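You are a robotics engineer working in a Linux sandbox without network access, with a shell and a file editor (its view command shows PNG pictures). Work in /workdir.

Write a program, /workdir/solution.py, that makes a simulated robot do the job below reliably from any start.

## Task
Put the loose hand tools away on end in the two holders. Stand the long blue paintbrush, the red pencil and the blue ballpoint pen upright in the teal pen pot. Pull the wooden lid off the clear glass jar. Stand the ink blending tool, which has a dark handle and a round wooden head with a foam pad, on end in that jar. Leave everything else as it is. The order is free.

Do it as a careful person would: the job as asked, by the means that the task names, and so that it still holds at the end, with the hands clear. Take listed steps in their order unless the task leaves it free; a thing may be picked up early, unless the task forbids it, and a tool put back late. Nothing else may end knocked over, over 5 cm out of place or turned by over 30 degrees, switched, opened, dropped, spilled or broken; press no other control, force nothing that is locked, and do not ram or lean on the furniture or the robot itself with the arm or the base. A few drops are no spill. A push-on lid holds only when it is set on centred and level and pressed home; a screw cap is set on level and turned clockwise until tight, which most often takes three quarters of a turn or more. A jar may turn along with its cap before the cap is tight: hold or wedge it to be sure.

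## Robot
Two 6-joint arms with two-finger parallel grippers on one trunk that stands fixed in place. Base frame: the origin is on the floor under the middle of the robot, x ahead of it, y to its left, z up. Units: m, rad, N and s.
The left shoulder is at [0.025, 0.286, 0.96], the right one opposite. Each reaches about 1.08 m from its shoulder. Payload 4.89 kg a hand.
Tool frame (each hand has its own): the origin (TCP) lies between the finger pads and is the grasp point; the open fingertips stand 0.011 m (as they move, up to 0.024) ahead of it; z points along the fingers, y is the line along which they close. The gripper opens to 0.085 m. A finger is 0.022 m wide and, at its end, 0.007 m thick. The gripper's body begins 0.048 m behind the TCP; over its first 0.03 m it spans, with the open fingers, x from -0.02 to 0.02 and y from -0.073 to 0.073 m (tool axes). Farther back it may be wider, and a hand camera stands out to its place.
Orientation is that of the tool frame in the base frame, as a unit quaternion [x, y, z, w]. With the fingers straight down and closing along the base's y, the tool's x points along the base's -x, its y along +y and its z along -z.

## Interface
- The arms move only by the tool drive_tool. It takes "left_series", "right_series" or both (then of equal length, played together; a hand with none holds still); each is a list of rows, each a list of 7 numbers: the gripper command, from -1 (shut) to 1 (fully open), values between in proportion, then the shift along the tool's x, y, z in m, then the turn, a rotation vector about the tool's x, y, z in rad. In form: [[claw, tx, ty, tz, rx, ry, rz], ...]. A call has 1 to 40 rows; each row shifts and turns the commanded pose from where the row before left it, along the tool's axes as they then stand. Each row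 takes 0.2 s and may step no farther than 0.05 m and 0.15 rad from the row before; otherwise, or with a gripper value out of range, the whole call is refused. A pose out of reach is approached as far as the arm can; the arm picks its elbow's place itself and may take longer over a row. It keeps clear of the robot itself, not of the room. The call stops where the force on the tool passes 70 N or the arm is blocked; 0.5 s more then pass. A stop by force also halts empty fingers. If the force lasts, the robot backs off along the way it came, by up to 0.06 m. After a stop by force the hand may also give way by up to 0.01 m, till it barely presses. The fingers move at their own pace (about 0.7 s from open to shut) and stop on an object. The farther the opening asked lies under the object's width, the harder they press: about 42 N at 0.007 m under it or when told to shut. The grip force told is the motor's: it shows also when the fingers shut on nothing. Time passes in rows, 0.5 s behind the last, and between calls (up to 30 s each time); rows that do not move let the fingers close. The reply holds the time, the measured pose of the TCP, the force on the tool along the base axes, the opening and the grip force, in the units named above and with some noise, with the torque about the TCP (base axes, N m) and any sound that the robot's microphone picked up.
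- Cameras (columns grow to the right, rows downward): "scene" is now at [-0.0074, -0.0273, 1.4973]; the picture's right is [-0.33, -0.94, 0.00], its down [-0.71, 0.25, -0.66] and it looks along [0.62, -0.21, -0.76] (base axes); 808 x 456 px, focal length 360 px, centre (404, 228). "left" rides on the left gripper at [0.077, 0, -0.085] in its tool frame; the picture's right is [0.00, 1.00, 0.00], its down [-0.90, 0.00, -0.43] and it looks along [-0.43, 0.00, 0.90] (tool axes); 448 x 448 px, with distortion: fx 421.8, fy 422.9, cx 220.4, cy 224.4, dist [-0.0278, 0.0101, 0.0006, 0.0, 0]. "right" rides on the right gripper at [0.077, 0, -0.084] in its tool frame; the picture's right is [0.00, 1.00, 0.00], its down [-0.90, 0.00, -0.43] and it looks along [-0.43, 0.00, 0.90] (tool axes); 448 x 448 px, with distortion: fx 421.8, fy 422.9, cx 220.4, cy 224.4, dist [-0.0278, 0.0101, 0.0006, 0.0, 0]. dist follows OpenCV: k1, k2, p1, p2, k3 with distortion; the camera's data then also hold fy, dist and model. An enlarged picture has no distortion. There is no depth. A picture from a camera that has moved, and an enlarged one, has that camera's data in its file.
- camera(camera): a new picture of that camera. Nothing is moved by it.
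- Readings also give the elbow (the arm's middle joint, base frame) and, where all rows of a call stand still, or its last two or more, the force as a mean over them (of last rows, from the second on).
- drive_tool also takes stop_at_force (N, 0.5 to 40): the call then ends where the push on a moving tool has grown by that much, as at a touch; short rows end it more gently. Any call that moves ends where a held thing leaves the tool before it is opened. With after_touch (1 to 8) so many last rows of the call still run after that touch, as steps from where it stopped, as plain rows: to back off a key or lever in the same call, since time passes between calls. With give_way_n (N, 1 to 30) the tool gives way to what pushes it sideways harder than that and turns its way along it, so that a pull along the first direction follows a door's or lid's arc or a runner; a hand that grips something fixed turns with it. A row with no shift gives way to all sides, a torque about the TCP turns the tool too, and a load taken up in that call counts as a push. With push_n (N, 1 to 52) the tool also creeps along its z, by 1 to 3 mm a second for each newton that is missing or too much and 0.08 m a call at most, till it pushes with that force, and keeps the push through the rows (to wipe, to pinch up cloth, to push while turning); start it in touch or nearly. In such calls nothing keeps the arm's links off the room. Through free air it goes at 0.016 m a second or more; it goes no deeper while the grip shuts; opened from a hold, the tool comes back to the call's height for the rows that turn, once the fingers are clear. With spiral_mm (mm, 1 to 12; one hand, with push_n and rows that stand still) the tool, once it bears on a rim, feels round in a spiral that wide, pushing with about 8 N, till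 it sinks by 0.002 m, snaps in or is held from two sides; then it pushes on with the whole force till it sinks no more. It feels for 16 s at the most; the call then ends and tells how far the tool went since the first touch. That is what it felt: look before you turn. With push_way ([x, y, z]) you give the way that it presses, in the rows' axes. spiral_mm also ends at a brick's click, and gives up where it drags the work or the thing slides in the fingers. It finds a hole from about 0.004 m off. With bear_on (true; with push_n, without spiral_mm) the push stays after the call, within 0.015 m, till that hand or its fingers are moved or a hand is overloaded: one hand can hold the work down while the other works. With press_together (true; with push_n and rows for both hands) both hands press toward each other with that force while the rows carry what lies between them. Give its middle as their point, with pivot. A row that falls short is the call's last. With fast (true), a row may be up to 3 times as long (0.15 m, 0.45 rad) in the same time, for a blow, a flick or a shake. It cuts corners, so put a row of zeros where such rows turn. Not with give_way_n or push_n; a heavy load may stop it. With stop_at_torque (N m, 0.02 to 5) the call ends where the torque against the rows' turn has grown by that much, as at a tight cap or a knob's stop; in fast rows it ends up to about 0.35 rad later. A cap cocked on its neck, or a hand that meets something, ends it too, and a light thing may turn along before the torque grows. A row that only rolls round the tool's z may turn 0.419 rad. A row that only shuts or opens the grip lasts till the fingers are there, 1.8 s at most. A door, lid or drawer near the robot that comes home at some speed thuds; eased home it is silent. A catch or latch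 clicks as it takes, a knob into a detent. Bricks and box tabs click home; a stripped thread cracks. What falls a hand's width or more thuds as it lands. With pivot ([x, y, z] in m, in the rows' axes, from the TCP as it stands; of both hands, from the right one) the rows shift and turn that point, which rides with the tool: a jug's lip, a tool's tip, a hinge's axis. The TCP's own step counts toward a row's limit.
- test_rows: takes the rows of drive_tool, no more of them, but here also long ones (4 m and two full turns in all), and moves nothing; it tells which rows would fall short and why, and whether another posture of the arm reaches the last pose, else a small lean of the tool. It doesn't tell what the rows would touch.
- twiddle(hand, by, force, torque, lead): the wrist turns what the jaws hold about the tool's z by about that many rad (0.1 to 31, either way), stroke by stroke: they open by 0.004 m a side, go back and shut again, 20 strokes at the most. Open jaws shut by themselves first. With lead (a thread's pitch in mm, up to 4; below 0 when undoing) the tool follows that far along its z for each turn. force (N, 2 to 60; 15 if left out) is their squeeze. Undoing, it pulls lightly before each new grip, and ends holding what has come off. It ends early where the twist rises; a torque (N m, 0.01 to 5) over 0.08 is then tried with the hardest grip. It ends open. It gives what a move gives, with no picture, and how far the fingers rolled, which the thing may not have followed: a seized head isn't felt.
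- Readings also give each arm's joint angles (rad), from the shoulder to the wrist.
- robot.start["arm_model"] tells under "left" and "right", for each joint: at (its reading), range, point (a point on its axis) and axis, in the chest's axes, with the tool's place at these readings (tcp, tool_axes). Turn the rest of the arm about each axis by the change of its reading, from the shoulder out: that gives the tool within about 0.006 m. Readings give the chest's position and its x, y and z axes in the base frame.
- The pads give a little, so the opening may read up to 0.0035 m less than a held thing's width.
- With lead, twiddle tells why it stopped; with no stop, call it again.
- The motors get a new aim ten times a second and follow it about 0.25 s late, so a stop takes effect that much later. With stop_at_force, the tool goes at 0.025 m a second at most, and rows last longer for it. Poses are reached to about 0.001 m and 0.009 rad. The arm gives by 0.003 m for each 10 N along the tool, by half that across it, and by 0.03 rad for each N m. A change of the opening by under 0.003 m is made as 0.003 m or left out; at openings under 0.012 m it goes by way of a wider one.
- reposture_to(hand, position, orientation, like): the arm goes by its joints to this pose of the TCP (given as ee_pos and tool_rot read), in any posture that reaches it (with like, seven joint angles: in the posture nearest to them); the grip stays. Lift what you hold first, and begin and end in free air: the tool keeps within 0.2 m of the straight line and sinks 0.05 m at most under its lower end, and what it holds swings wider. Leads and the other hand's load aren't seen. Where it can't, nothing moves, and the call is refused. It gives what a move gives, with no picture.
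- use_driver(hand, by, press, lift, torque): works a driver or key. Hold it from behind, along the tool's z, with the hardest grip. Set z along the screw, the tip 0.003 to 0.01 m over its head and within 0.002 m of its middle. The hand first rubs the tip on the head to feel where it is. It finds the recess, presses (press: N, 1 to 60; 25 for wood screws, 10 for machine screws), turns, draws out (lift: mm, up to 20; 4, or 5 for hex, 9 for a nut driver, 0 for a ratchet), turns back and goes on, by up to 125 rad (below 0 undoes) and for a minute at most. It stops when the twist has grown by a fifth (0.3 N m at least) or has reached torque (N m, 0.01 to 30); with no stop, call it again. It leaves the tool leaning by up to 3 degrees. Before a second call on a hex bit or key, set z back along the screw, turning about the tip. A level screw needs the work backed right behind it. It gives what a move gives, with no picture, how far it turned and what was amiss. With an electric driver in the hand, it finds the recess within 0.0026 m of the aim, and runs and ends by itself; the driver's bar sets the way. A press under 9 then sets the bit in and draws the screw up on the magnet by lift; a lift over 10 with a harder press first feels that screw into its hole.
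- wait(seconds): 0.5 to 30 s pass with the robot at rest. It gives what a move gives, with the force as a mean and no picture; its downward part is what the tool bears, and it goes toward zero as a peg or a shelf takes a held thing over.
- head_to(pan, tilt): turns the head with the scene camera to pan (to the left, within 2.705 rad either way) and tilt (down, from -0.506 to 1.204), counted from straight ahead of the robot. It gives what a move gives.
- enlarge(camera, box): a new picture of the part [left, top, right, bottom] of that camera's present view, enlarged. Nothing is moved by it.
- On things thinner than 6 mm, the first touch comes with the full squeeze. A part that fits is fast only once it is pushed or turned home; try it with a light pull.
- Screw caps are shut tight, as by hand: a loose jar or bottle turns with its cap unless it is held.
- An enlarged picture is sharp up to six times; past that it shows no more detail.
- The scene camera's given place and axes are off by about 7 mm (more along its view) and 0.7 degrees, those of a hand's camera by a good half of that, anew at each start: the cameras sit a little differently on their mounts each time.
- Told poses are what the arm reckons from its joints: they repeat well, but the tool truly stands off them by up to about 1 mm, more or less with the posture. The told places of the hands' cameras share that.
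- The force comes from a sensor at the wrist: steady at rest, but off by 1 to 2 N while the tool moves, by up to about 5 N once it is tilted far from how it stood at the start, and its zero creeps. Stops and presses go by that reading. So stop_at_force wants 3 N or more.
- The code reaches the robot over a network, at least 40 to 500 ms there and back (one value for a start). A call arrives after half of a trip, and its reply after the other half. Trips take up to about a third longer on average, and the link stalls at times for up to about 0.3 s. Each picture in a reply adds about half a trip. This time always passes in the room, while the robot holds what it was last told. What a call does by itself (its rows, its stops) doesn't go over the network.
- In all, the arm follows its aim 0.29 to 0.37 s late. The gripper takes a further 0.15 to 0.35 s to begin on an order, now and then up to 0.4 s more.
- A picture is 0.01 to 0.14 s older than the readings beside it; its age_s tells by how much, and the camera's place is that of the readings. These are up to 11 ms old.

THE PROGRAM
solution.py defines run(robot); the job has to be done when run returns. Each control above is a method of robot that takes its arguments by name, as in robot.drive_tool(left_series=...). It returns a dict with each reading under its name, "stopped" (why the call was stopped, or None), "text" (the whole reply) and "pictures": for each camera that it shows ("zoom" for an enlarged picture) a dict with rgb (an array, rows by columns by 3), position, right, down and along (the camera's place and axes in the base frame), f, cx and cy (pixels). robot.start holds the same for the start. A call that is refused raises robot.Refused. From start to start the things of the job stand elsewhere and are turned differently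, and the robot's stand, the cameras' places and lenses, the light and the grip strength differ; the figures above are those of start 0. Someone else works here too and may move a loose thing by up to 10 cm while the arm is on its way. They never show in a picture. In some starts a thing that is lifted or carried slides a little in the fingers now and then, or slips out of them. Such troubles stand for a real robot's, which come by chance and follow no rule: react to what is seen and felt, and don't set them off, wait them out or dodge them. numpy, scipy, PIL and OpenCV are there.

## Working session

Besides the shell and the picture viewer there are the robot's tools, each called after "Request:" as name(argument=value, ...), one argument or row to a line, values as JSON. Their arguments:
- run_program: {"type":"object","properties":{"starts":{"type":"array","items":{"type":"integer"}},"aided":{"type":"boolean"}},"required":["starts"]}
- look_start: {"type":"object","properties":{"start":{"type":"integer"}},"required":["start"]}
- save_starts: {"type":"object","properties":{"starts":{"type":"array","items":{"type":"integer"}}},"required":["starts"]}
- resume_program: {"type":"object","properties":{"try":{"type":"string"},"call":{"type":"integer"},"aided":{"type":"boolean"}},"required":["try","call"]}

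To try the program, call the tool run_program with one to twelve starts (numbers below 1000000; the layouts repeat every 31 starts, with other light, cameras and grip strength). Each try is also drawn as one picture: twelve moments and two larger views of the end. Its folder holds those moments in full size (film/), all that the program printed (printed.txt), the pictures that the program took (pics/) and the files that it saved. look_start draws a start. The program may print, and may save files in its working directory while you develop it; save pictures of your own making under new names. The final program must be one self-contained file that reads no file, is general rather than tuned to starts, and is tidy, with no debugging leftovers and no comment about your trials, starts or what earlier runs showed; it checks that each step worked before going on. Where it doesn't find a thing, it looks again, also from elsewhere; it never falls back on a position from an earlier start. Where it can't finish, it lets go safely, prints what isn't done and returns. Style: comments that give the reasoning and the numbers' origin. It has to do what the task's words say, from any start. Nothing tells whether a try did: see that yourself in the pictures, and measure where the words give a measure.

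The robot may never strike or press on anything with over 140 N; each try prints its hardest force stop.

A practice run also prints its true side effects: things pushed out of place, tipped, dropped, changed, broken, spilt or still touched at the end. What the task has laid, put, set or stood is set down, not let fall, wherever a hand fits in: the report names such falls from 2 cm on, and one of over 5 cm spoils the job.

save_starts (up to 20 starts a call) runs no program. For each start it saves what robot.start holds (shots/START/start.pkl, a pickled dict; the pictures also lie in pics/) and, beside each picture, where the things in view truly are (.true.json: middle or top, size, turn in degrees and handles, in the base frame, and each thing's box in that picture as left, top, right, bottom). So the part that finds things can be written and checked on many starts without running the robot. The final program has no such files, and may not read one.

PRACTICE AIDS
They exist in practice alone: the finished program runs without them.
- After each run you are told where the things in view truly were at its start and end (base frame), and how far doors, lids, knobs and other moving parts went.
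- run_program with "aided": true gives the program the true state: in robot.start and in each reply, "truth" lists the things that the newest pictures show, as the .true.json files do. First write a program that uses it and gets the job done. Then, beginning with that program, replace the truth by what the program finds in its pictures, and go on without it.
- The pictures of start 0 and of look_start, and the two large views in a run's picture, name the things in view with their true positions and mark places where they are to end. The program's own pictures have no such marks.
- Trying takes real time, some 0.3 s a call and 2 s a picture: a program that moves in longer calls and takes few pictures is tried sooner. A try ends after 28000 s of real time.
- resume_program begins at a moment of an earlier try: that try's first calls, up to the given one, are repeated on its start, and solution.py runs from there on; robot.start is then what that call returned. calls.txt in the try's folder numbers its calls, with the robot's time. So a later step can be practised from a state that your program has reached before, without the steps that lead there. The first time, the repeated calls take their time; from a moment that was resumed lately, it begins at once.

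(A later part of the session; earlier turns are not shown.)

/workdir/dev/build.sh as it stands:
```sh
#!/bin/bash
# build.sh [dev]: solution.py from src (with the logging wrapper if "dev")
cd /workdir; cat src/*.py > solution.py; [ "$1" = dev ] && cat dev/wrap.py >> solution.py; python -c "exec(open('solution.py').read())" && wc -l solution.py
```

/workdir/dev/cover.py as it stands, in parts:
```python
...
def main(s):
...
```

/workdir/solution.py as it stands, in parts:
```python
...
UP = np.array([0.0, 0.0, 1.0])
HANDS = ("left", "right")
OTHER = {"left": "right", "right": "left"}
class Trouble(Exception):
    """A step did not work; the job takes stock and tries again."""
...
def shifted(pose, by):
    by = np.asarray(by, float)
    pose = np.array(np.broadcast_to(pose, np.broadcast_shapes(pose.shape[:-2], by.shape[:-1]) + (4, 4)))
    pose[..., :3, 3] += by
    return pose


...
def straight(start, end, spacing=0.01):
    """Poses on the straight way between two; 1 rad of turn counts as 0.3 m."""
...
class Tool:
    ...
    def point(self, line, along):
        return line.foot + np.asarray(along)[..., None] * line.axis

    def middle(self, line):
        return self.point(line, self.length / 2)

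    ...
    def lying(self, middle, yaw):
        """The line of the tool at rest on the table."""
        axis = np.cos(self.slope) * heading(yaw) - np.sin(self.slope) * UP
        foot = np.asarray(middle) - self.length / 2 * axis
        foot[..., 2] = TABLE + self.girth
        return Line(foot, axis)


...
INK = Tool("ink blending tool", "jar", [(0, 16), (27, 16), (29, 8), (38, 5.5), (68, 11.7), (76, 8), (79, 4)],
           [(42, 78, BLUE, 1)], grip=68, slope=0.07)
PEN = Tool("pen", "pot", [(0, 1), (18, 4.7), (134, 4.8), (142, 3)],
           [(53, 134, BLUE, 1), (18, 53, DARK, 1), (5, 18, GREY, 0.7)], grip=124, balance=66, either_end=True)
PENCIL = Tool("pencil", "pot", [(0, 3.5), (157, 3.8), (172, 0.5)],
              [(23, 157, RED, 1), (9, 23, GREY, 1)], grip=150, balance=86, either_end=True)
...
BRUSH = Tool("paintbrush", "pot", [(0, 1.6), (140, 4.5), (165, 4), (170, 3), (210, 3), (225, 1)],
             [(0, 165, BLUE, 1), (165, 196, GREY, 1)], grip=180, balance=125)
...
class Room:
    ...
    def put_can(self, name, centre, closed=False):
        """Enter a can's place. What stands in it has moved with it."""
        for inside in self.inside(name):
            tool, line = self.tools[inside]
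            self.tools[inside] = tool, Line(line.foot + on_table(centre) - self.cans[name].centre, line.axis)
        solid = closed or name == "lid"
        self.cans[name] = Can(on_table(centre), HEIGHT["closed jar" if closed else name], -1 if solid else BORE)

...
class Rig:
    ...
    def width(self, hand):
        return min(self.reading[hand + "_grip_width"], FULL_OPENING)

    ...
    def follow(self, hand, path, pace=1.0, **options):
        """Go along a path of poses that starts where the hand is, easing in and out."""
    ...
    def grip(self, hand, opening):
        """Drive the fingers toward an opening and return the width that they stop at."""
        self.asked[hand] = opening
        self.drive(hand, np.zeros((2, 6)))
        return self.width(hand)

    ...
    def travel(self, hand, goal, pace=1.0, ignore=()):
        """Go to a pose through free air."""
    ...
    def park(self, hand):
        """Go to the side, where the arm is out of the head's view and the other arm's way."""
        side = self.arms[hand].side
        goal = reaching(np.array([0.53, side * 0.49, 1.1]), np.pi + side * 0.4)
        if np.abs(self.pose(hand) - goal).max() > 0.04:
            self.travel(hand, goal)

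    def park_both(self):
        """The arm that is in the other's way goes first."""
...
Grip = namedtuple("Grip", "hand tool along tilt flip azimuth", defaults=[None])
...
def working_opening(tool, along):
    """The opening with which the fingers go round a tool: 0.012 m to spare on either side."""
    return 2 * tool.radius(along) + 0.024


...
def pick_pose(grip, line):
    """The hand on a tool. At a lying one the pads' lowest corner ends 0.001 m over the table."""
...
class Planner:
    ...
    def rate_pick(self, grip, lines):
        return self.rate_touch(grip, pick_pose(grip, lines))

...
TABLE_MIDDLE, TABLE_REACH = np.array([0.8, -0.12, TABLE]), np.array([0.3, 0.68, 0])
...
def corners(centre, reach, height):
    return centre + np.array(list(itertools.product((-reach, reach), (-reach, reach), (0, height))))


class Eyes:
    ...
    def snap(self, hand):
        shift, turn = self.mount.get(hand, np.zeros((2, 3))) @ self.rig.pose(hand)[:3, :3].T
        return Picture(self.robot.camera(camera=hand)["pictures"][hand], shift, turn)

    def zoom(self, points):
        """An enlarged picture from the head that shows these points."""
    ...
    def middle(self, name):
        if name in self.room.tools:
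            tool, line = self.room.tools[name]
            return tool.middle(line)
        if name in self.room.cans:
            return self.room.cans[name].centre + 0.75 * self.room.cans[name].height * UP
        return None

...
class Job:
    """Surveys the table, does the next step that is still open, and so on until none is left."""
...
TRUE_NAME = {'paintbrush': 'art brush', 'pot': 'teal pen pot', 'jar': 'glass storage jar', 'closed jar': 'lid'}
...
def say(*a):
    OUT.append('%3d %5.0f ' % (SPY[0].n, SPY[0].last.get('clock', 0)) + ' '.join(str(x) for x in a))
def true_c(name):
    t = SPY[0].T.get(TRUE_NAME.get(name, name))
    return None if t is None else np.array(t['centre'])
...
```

View /workdir/view/a.png

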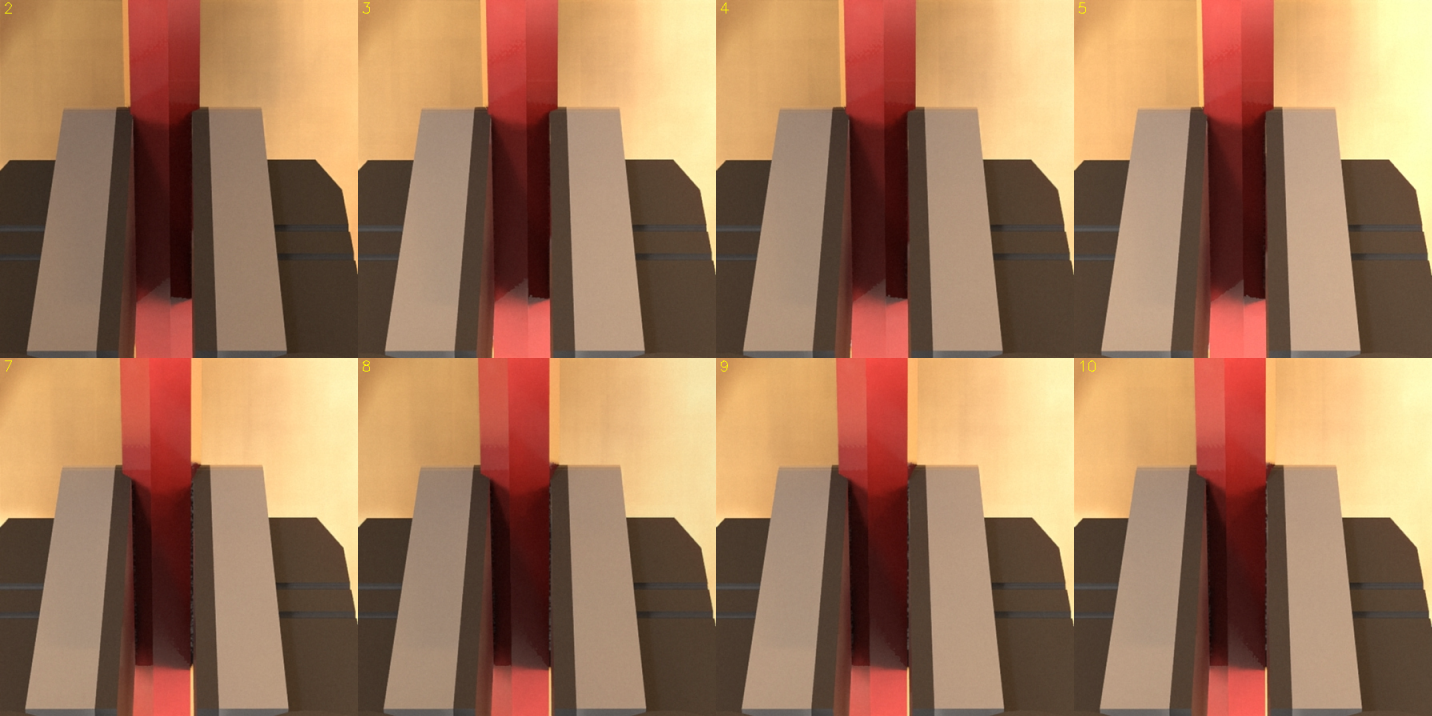

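```bash
cd /workdir && cat > dev/x9.py <<'EOF'

def experiment(job, spy):
    rig, eyes, room, pl = job.rig, job.eyes, job.room, job.planner
    rig.park_both(); eyes.zoom(corners(TABLE_MIDDLE, 0.6, 0))
    room.edge = true_c('ink blending tool')[0] - 0.16; room.back = room.edge + 0.28
    res = []
    def truth(main):
        room.put_can('pot', true_c('pot')); room.put_can('jar', true_c('jar'), True)
        t = spy.T[TRUE_NAME.get(main.name, main.name)]
        return main.lying(np.array(t['centre']), np.radians(t['yaw']) + {'pen': np.pi, 'ink blending tool': np.pi / 2}.get(main.name, 0))
    def take(main, along, deep=0.0, also=None):
        line = truth(main)
        best = min(((pl.rate_pick(g, line) + (pl.rate_pick(g, also) if also else 0), i, g) for i, g in enumerate(Grip(h, main, along, 0.0, f) for h in HANDS for f in (1, -1))))
        if not np.isfinite(best[0]): raise Trouble('no grip')
        g = best[2]; h = g.hand; pose = shifted(pick_pose(g, line), -deep * UP); op = working_opening(main, along)
        rig.park(OTHER[h]); rig.asked[h] = op; rig.travel(h, shifted(pose, 0.04 * UP)); rig.line(h, pose, 0.1)
        w = rig.grip(h, 0)
        if w < 0.004:
            rig.grip(h, op); rig.line(h, shifted(pose, 0.05 * UP), 0.4); rig.park(h); eyes.zoom(corners(TABLE_MIDDLE, 0.6, 0)); raise Trouble('missed')
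        return g, h, pose, op, line
    def overhang():
        line = truth(PENCIL); mid = PENCIL.middle(line)
        if abs(mid[0] - room.edge - 0.038) < 0.006 and abs(line.axis[0]) > 0.97: return
        goal = PENCIL.lying(np.array([room.edge + 0.038, mid[1], 0]), 0.0 if line.axis[0] > 0 else np.pi)
        g, h, pose, op, line = take(PENCIL, 0.086, 0, goal)
        rig.line(h, shifted(pose, 0.004 * UP), 0.2); rig.line(h, shifted(pick_pose(g, goal), 0.004 * UP), 0.6); rig.line(h, pick_pose(g, goal), 0.2)
        rig.grip(h, op); rig.line(h, shifted(rig.pose(h), 0.05 * UP), 0.4); rig.park(h); eyes.zoom(corners(TABLE_MIDDLE, 0.6, 0))
    def cycle(main, along, deep, tag):
        inward = np.zeros(3)
        if along is None:
            overhang(); line = truth(PENCIL); along = 0.026 if line.axis[0] > 0 else 0.146; inward[0] = 0.04
            if PENCIL.point(line, along)[0] > room.edge - 0.016: raise Trouble('no overhang')
        g, h, pose, op, line = take(main, along, deep)
        ws = [rig.width(h)]; f = rig.reading[h + '_grasp_force']
        up = shifted(pose, (0.02 + deep) * UP + inward); far = shifted(up, 0.06 * UP)
        t0 = rig.reading['clock']; lost = ''; slid = []
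        st = rig.line(h, shifted(up, -inward), 0.2) or rig.line(h, up, 0.2)
        for k in range(8):
            ws.append(rig.width(h))
            if st or ws[-1] < 0.0055: lost = ' LOST@%.0f' % (rig.reading['clock'] - t0); break
            st = rig.follow(h, np.concatenate([straight(up, far), straight(far, up)] * 3), 0.3)
            if k % 4 == 3 and not st:
                eyes.snap(h); slid.append(((true_c(main.name) - main.middle(line) - (rig.pose(h) - pose)[:3, 3]) * 1000).round().astype(int))
        if not lost:
            lost = ' ok%.0f' % (rig.reading['clock'] - t0)
            rig.line(h, shifted(up, -inward), 0.2); rig.line(h, shifted(pose, 0.001 * UP), 0.2, stop_at_force=8)
        rig.grip(h, op); rig.line(h, shifted(rig.pose(h), 0.05 * UP), 0.4)
        if 'LOST' in lost: rig.park(h); eyes.zoom(corners(TABLE_MIDDLE, 0.6, 0))
        else: eyes.snap(h)
        say(tag, h, (np.array(ws) * 1e4).round().astype(int), 'F%.0f' % f, lost, *slid); res.append(tag + lost + ';')
    for k in range(3):
        for args in ((PENCIL, None, 0.012, 'DEEP'), (INK, 0.018, 0.0, 'INK'), (PENCIL, None, 0.012, 'DEEP'), (PEN, 0.04, 0.0, 'PEN'), (BRUSH, 0.135, 0.0, 'BRUSH')):
            try: cycle(*args)
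            except Trouble as e: res.append(args[-1] + ' ' + str(e)[:14] + ';')
    print(' '.join(res))
Job.work = lambda job: experiment(job, SPY[0])
EOF
dev/build.sh dev && cat dev/x9.py >> solution.py
```

```text
2064 solution.py
```

Request:
run_program(
  starts=[0,114,116,113],
  aided=true,
)

```text
start 0: the program ran to its end; ended at 1026 s after 297 calls; force stops 0; side effects: none; picture: runs/014_start0/film.png
truly, at the start (base frame, m): art brush middle [0.757, 0.169, 0.765], turned 50.0 degrees; teal pen pot middle [0.813, -0.047, 0.809], turned 179.0 degrees; pencil middle [0.659, -0.019, 0.764], turned 116.0 degrees; pen middle [0.683, -0.549, 0.765], turned -156.0 degrees; glass storage jar middle [0.718, -0.233, 0.807], turned -22.0 degrees; ink blending tool middle [0.744, 0.31, 0.775], turned -90.0 degrees; lid middle [0.718, -0.233, 0.857], turned -22.0 degrees
truly, at the end (base frame, m): art brush middle [0.779, 0.196, 0.765], turned 51.0 degrees; teal pen pot middle [0.813, -0.047, 0.809], turned 179.0 degrees; pencil middle [0.624, -0.023, 0.764], turned -180.0 degrees; pen middle [0.693, -0.54, 0.765], turned -158.0 degrees; glass storage jar middle [0.718, -0.233, 0.807], turned -22.0 degrees; ink blending tool middle [0.741, 0.309, 0.775], turned -92.0 degrees; blue banner die-cut middle [0.994, 0.104, 0.762], turned -90.0 degrees; yellow ticket die-cut middle [1.007, 0.14, 0.763], turned -90.0 degrees; beige camera print card middle [1.0, 0.056, 0.762], turned -90.0 degrees; yellow tab die-cut middle [1.033, 0.085, 0.763], turned -90.0 degrees; blue file tab die-cut middle [1.092, 0.131, 0.762], turned -90.0 degrees; blue and white label middle [1.082, 0.087, 0.762], turned -90.0 degrees; dark brown paper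 strip middle [1.024, -0.025, 0.763], its own corners [[1.154, 0.054, 0.762], [0.891, -0.099, 0.762], [0.894, -0.104, 0.762], [1.157, 0.05, 0.762]], 100% lying open; cream note paper middle [0.905, 0.55, 0.76], its own corners [[0.851, 0.62, 0.76], [0.851, 0.48, 0.76], [0.959, 0.48, 0.76], [0.959, 0.62, 0.76]], 100% lying open; bottom page margin middle [0.941, -0.121, 0.762], turned to 0.0 degrees (shut -150.0, open 150.0); lower page margin middle [0.986, -0.121, 0.762], turned to -0.0 degrees (shut -150.0, open 150.0)
truly, parts that move: bottom page margin turns from -150 (shut) to 150 (open) degrees: 0 at the start, 0 to 0 on the way, 0 at the end; lower page margin turns from -150 (shut) to 150 (open) degrees: -0 at the start, -0 to -0 on the way, -0 at the end; embossing folder lid turns from 0 (shut) to 78 (open) degrees: -0 at the start, -0 to -0 on the way, -0 at the end; press bed slides from 0 (shut) to 165 (open) mm: 0 at the start, 0 to 0 on the way, 0 at the end
DEEP ok57; INK ok56; DEEP ok57; PEN ok56; BRUSH LOST@27; DEEP ok57; INK ok56; DEEP ok57; PEN LOST@36; BRUSH ok56; DEEP ok57; INK ok56; DEEP ok57; PEN LOST@6; BRUSH ok56;
calls 297 pics 43 real 1619 cpu 7

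start 114: the program ran to its end; ended at 1077 s after 303 calls; force stops 0; side effects: none; picture: runs/014_start114/film.png
truly, at the start (base frame, m): art brush middle [0.878, 0.114, 0.765], turned -89.0 degrees; teal pen pot middle [0.826, -0.061, 0.809], turned -173.0 degrees; pencil middle [0.784, 0.093, 0.764], turned -124.0 degrees; pen middle [0.865, -0.385, 0.765], turned 22.0 degrees; glass storage jar middle [0.814, -0.17, 0.807], turned -112.0 degrees; ink blending tool middle [0.844, 0.31, 0.775], turned -90.0 degrees
truly, at the end (base frame, m): art brush middle [0.878, 0.081, 0.765], turned -88.0 degrees; teal pen pot middle [0.826, -0.061, 0.809], turned -173.0 degrees; pencil middle [0.72, 0.102, 0.764], turned -180.0 degrees; pen middle [0.767, -0.366, 0.765], turned 21.0 degrees; glass storage jar middle [0.814, -0.17, 0.807], turned -112.0 degrees; ink blending tool middle [0.845, 0.312, 0.775], turned -92.0 degrees; blue banner die-cut middle [1.094, 0.104, 0.762], turned -90.0 degrees; beige camera print card middle [1.1, 0.056, 0.762], turned -90.0 degrees; lid middle [0.814, -0.17, 0.857], turned -112.0 degrees; yellow ticket die-cut middle [1.107, 0.14, 0.763], turned -90.0 degrees; bottom page margin middle [1.041, -0.121, 0.762], turned to 0.0 degrees (shut -150.0, open 150.0); yellow tab die-cut middle [1.133, 0.085, 0.763], turned -90.0 degrees; dark brown paper strip middle [1.124, -0.025, 0.763], its own corners [[1.254, 0.054, 0.762], [0.991, -0.099, 0.762], [0.994, -0.104, 0.762], [1.257, 0.05, 0.762]], 100% lying open; lower page margin middle [1.086, -0.121, 0.762], turned to -0.0 degrees (shut -150.0, open 150.0); blue and white label middle [1.182, 0.087, 0.762], turned -90.0 degrees; blue file tab die-cut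 middle [1.192, 0.131, 0.762], turned -90.0 degrees
truly, parts that move: bottom page margin turns from -150 (shut) to 150 (open) degrees: 0 at the start, 0 to 0 on the way, 0 at the end; lower page margin turns from -150 (shut) to 150 (open) degrees: -0 at the start, -0 to -0 on the way, -0 at the end; embossing folder lid turns from 0 (shut) to 78 (open) degrees: -0 at the start, -0 to -0 on the way, -0 at the end; press bed slides from 0 (shut) to 165 (open) mm: 0 at the start, 0 to 0 on the way, 0 at the end; dotted tape end turns from -70 (shut) to 70 (open) degrees: -0 at the start, -0 to -0 on the way, -0 at the end
DEEP ok58; INK ok57; DEEP ok58; PEN missed; BRUSH LOST@42; DEEP ok58; INK ok56; DEEP ok58; PEN ok57; BRUSH ok57; DEEP ok57; INK ok57; DEEP ok58; PEN ok57; BRUSH ok57;
calls 303 pics 45 real 1786 cpu 7

start 116: the program ran to its end; ended at 1018 s after 296 calls; force stops 0; side effects: none; picture: runs/014_start116/film.png
truly, at the start (base frame, m): art brush middle [0.81, 0.2, 0.765], turned 0.0 degrees; teal pen pot middle [0.775, -0.087, 0.809], turned 17.0 degrees; pencil middle [0.65, 0.302, 0.764], turned -96.0 degrees; pen middle [0.634, -0.496, 0.765], turned -155.0 degrees; glass storage jar middle [0.683, -0.326, 0.807], turned 107.0 degrees; ink blending tool middle [0.744, 0.26, 0.775], turned -90.0 degrees; lid middle [0.683, -0.326, 0.857], turned 107.0 degrees; yellow letter n sticker middle [0.945, -0.427, 0.763], turned -176.0 degrees; black rubber mallet middle [0.935, -0.541, 0.775], turned -90.0 degrees
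truly, at the end (base frame, m): art brush middle [0.876, 0.201, 0.765], turned 0.0 degrees; teal pen pot middle [0.775, -0.087, 0.809], turned 17.0 degrees; pencil middle [0.621, 0.307, 0.764], turned -180.0 degrees; pen middle [0.643, -0.489, 0.765], turned -155.0 degrees; glass storage jar middle [0.683, -0.326, 0.807], turned 107.0 degrees; ink blending tool middle [0.743, 0.26, 0.775], turned -93.0 degrees; lid middle [0.683, -0.326, 0.857], turned 107.0 degrees
truly, parts that move: embossing folder lid turns from 0 (shut) to 78 (open) degrees: -0 at the start, -0 to -0 on the way, -0 at the end; press bed slides from 0 (shut) to 165 (open) mm: 0 at the start, 0 to 0 on the way, 0 at the end; punch catch drawer slides from 0 (shut) to 100 (open) mm: 0 at the start, 0 to 0 on the way, 0 at the end; press crank turns from 0 (shut) to 360 (open) degrees: 0 at the start, 0 to 0 on the way, 0 at the end
DEEP ok57; INK ok57; DEEP ok58; PEN ok57; BRUSH LOST@5; DEEP ok58; INK ok57; DEEP ok57; PEN ok57; BRUSH LOST@21; DEEP ok57; INK ok57; DEEP ok57; PEN ok57; BRUSH LOST@25;
calls 296 pics 42 real 1601 cpu 7

start 113: the program ran to its end; ended at 1152 s after 321 calls; force stops 0; side effects: none; picture: runs/014_start113/film.png
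truly, at the start (base frame, m): art brush middle [0.762, 0.06, 0.765], turned 82.0 degrees; teal pen pot middle [0.801, -0.121, 0.809], turned 144.0 degrees; pencil middle [0.637, 0.037, 0.764], turned -29.0 degrees; pen middle [0.634, -0.452, 0.765], turned -101.0 degrees; glass storage jar middle [0.727, -0.453, 0.807], turned -156.0 degrees; ink blending tool middle [0.744, 0.26, 0.775], turned -90.0 degrees; lid middle [0.727, -0.453, 0.857], turned -156.0 degrees
truly, at the end (base frame, m): art brush middle [0.763, 0.058, 0.765], turned 82.0 degrees; teal pen pot middle [0.801, -0.121, 0.809], turned 144.0 degrees; pencil middle [0.624, 0.034, 0.764], turned 0.0 degrees; pen middle [0.63, -0.451, 0.765], turned -101.0 degrees; glass storage jar middle [0.727, -0.453, 0.807], turned -156.0 degrees; ink blending tool middle [0.743, 0.259, 0.775], turned -93.0 degrees; blue banner die-cut middle [0.994, 0.054, 0.762], turned -90.0 degrees; yellow ticket die-cut middle [1.007, 0.09, 0.763], turned -90.0 degrees; beige camera print card middle [1.0, 0.006, 0.762], turned -90.0 degrees; yellow tab die-cut middle [1.033, 0.035, 0.763], turned -90.0 degrees; dark brown paper strip middle [1.024, -0.075, 0.763], its own corners [[1.154, 0.004, 0.762], [0.891, -0.149, 0.762], [0.894, -0.154, 0.762], [1.157, -0.001, 0.762]], 100% lying open; lid middle [0.727, -0.453, 0.857], turned -156.0 degrees; bottom page margin middle [0.94, -0.172, 0.762], turned to 0.0 degrees (shut -150.0, open 150.0); blue and white label middle [1.082, 0.037, 0.762], turned -90.0 degrees; blue file tab die-cut middle [1.092, 0.081, 0.762], turned -90.0 degrees; lower page margin middle [0.986, -0.171, 0.762], turned to -0.0 degrees (shut -150.0, open 150.0)
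truly, parts that move: bottom page margin turns from -150 (shut) to 150 (open) degrees: 0 at the start, 0 to 0 on the way, 0 at the end; lower page margin turns from -150 (shut) to 150 (open) degrees: -0 at the start, -0 to -0 on the way, -0 at the end; embossing folder lid turns from 0 (shut) to 78 (open) degrees: -0 at the start, -0 to -0 on the way, -0 at the end; press bed slides from 0 (shut) to 165 (open) mm: 0 at the start, 0 to 0 on the way, 0 at the end
DEEP ok58; INK ok57; DEEP ok58; PEN ok57; BRUSH ok57; DEEP ok58; INK ok57; DEEP ok57; PEN ok57; BRUSH ok57; DEEP ok57; INK ok57; DEEP ok58; PEN ok57; BRUSH ok57;
calls 321 pics 48 real 1762 cpu 7
```

```bash
cd /workdir; for d in runs/014*; do echo $d; grep -E "DEEP|INK|PEN|BRUSH" $d/trace.txt | cut -c1-150; done
```

```text
runs/014_start0
 35   104 DEEP left [72 72 72 72 63 63 63 63 63] F41  ok57 [ 0  0 -4] [  0   0 -10]
 55   175 INK left [312 312 312 312 312 312 312 312 312] F41  ok56 [ 0 -1 -4] [ 0 -1 -6]
 75   248 DEEP left [72 72 72 72 72 69 69 69 69] F42  ok57 [ 0 -1  0] [ 0 -1  0]
 96   323 PEN right [96 96 96 96 96 96 96 96 96] F41  ok56 [ 1  1 -1] [ 2  2 -1]
110   368 BRUSH left [93 93 93 93 93  0] F42  LOST@27
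130   442 DEEP left [63 63 63 63 63 63 63 63 63] F40  ok57 [ 0 -1 -1] [ -1  -1 -10]
150   513 INK left [312 312 312 312 312 312 312 312 312] F42  ok56 [ 0  0 -4] [ 0  0 -7]
170   586 DEEP left [72 72 63 63 63 63 63 63 63] F41  ok57 [ -1  -1 -12] [ -1   0 -12]
186   640 PEN right [99 99 99 99 99 99  0] F42  LOST@36 [-1  2  1]
206   712 BRUSH left [93 93 93 93 93 93 93 93 93] F42  ok56 [2 2 0] [2 2 0]
226   785 DEEP left [72 72 63 63 63 63 63 63 63] F41  ok57 [ 0  1 -2] [ 0  0 -5]
246   857 INK left [312 312 312 312 312 312 312 312 312] F41  ok56 [0 0 2] [ 1 -1 -3]
266   930 DEEP left [72 72 72 72 72 72 63 63 63] F41  ok57 [2 0 0] [ 2  0 -1]
277   954 PEN right [96 96  0] F42  LOST@6
297  1026 BRUSH left [93 93 93 93 93 93 93 93 93] F42  ok56 [0 0 0] [0 1 0]
runs/014_start113
 35   104 DEEP left [74 74 74 74 74 74 74 74 74] F24  ok58 [ 0 -1  0] [ 1 -1  0]
 55   176 INK left [316 312 312 312 312 312 312 312 312] F25  ok57 [ 0 -1  1] [0 0 1]
 75   249 DEEP left [74 74 70 70 70 70 70 70 70] F25  ok58 [0 0 0] [ 0 -1  0]
 96   327 PEN right [97 97 97 97 97 97 97 97 97] F25  ok57 [-1  1  1] [-1  1  0]
117   404 BRUSH left [94 94 94 94 94 94 94 94 94] F25  ok57 [ 0 -1  0] [ 0 -1  0]
137   478 DEEP left [74 74 74 74 74 74 74 74 74] F25  ok58 [ 1 -1  1] [ 1 -1  1]
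157   550 INK left [312 312 312 312 312 312 312 312 312] F25  ok57 [-1  0  1] [0 0 0]
177   623 DEEP left [74 74 74 74 74 74 74 74 74] F25  ok57 [ 1 -1  0] [1 0 0]
198   701 PEN right [97 97 97 97 97 97 97 97 97] F25  ok57 [-1  1  0] [-1  1  1]
219   778 BRUSH left [94 94 94 94 94 94 94 94 94] F25  ok57 [0 0 0] [ 0  0 -1]
239   852 DEEP left [74 74 74 74 74 74 74 74 74] F25  ok57 [ 0 -1  0] [0 0 0]
259   924 INK left [312 312 312 312 312 312 312 312 312] F25  ok57 [0 0 1] [0 0 2]
279   998 DEEP left [74 74 74 74 74 74 74 74 74] F25  ok58 [ 1 -1  1] [0 0 1]
300  1075 PEN right [97 97 97 97 97 97 97 97 97] F25  ok57 [-1  1 -1] [-1  1 -1]
321  1151 BRUSH left [94 94 94 94 94 94 94 94 94] F24  ok57 [ 0 -1  1] [ 1 -1  1]
runs/014_start114
 35   105 DEEP left [65 65 65 65 65 65 65 65 65] F22  ok58 [ 0  0 -7] [ -1   0 -13]
 55   178 INK left [313 313 313 313 313 313 313 313 313] F23  ok57 [1 0 1] [1 1 1]
 75   251 DEEP left [71 71 71 71 71 71 71 71 71] F23  ok58 [-1  1  1] [0 1 0]
 99   331 BRUSH left [92 92 92 92 92 92 92  0] F22  LOST@42 [0 0 0]
119   405 DEEP left [71 71 68 65 65 65 65 65 65] F23  ok58 [ 0  1 -2] [ 0  1 -2]
139   477 INK left [313 313 313 313 313 313 313 313 313] F23  ok56 [0 1 1] [ 0  1 -1]
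159   551 DEEP left [71 71 71 71 71 68 65 65 65] F23  ok58 [0 1 1] [1 1 0]
180   627 PEN right [95 95 95 95 95 95 95 95 95] F23  ok57 [-2 -2  0] [-2 -2  0]
201   704 BRUSH left [92 92 92 92 92 92 92 92 92] F23  ok57 [ 0 -3 -5] [ 1 -6 -5]
221   778 DEEP left [71 71 71 68 68 68 68 65 65] F23  ok57 [0 0 0] [0 0 0]
241   850 INK left [313 313 313 313 313 313 313 313 313] F23  ok57 [1 1 2] [ 0  1 -2]
261   924 DEEP left [71 71 71 65 65 65 65 65 65] F23  ok58 [0 0 2] [0 0 2]
282  1000 PEN right [95 95 95 95 95 95 95 95 95] F23  ok57 [ 0 -1  1] [ 0 -1  1]
303  1077 BRUSH left [92 92 92 92 92 92 92 88 88] F22  ok57 [ 0 -7  0] [  1 -12   1]
runs/014_start116
 35   103 DEEP left [65 65 65 65 65 65 65 65 65] F37  ok57 [0 1 1] [-1  0 -5]
 55   175 INK left [312 312 312 312 312 312 312 312 312] F38  ok57 [ 1  0 -4] [ 0  0 -6]
 75   248 DEEP left [73 73 73 73 65 65 65 65 65] F37  ok58 [ 0  0 -3] [ 0  0 -9]
 96   323 PEN right [96 96 96 96 96 96 96 96 96] F38  ok57 [ 4  3 -1] [ 5  3 -2]
107   346 BRUSH left [91 91  0] F38  LOST@5
127   420 DEEP left [73 73 73 65 65 65 65 65 65] F37  ok58 [ 1  0 -2] [  0   0 -10]
147   492 INK left [312 312 312 312 312 312 312 312 312] F38  ok57 [0 0 1] [0 0 1]
167   565 DEEP left [73 73 73 73 73 73 65 65 65] F38  ok57 [-1  0  0] [-1  0  0]
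188   640 PEN right [96 96 96 96 96 96 96 96 96] F38  ok57 [-1  1  0] [-1  1  0]
201   680 BRUSH left [91 91 91 91  0] F38  LOST@21
221   754 DEEP left [65 65 65 65 65 65 65 65 65] F37  ok57 [-1 -1 -1] [-1  0 -8]
241   826 INK left [312 312 312 312 312 312 312 312 312] F38  ok57 [ 0  1 -2] [-1  0 -3]
261   899 DEEP left [73 73 73 65 65 65 65 65 65] F37  ok57 [1 0 1] [ 1  0 -6]
282   974 PEN right [96 96 96 96 96 96 96 96 96] F38  ok57 [ 3  2 -2] [ 4  3 -1]
296  1018 BRUSH left [91 91 91 91 91  0] F38  LOST@25
```

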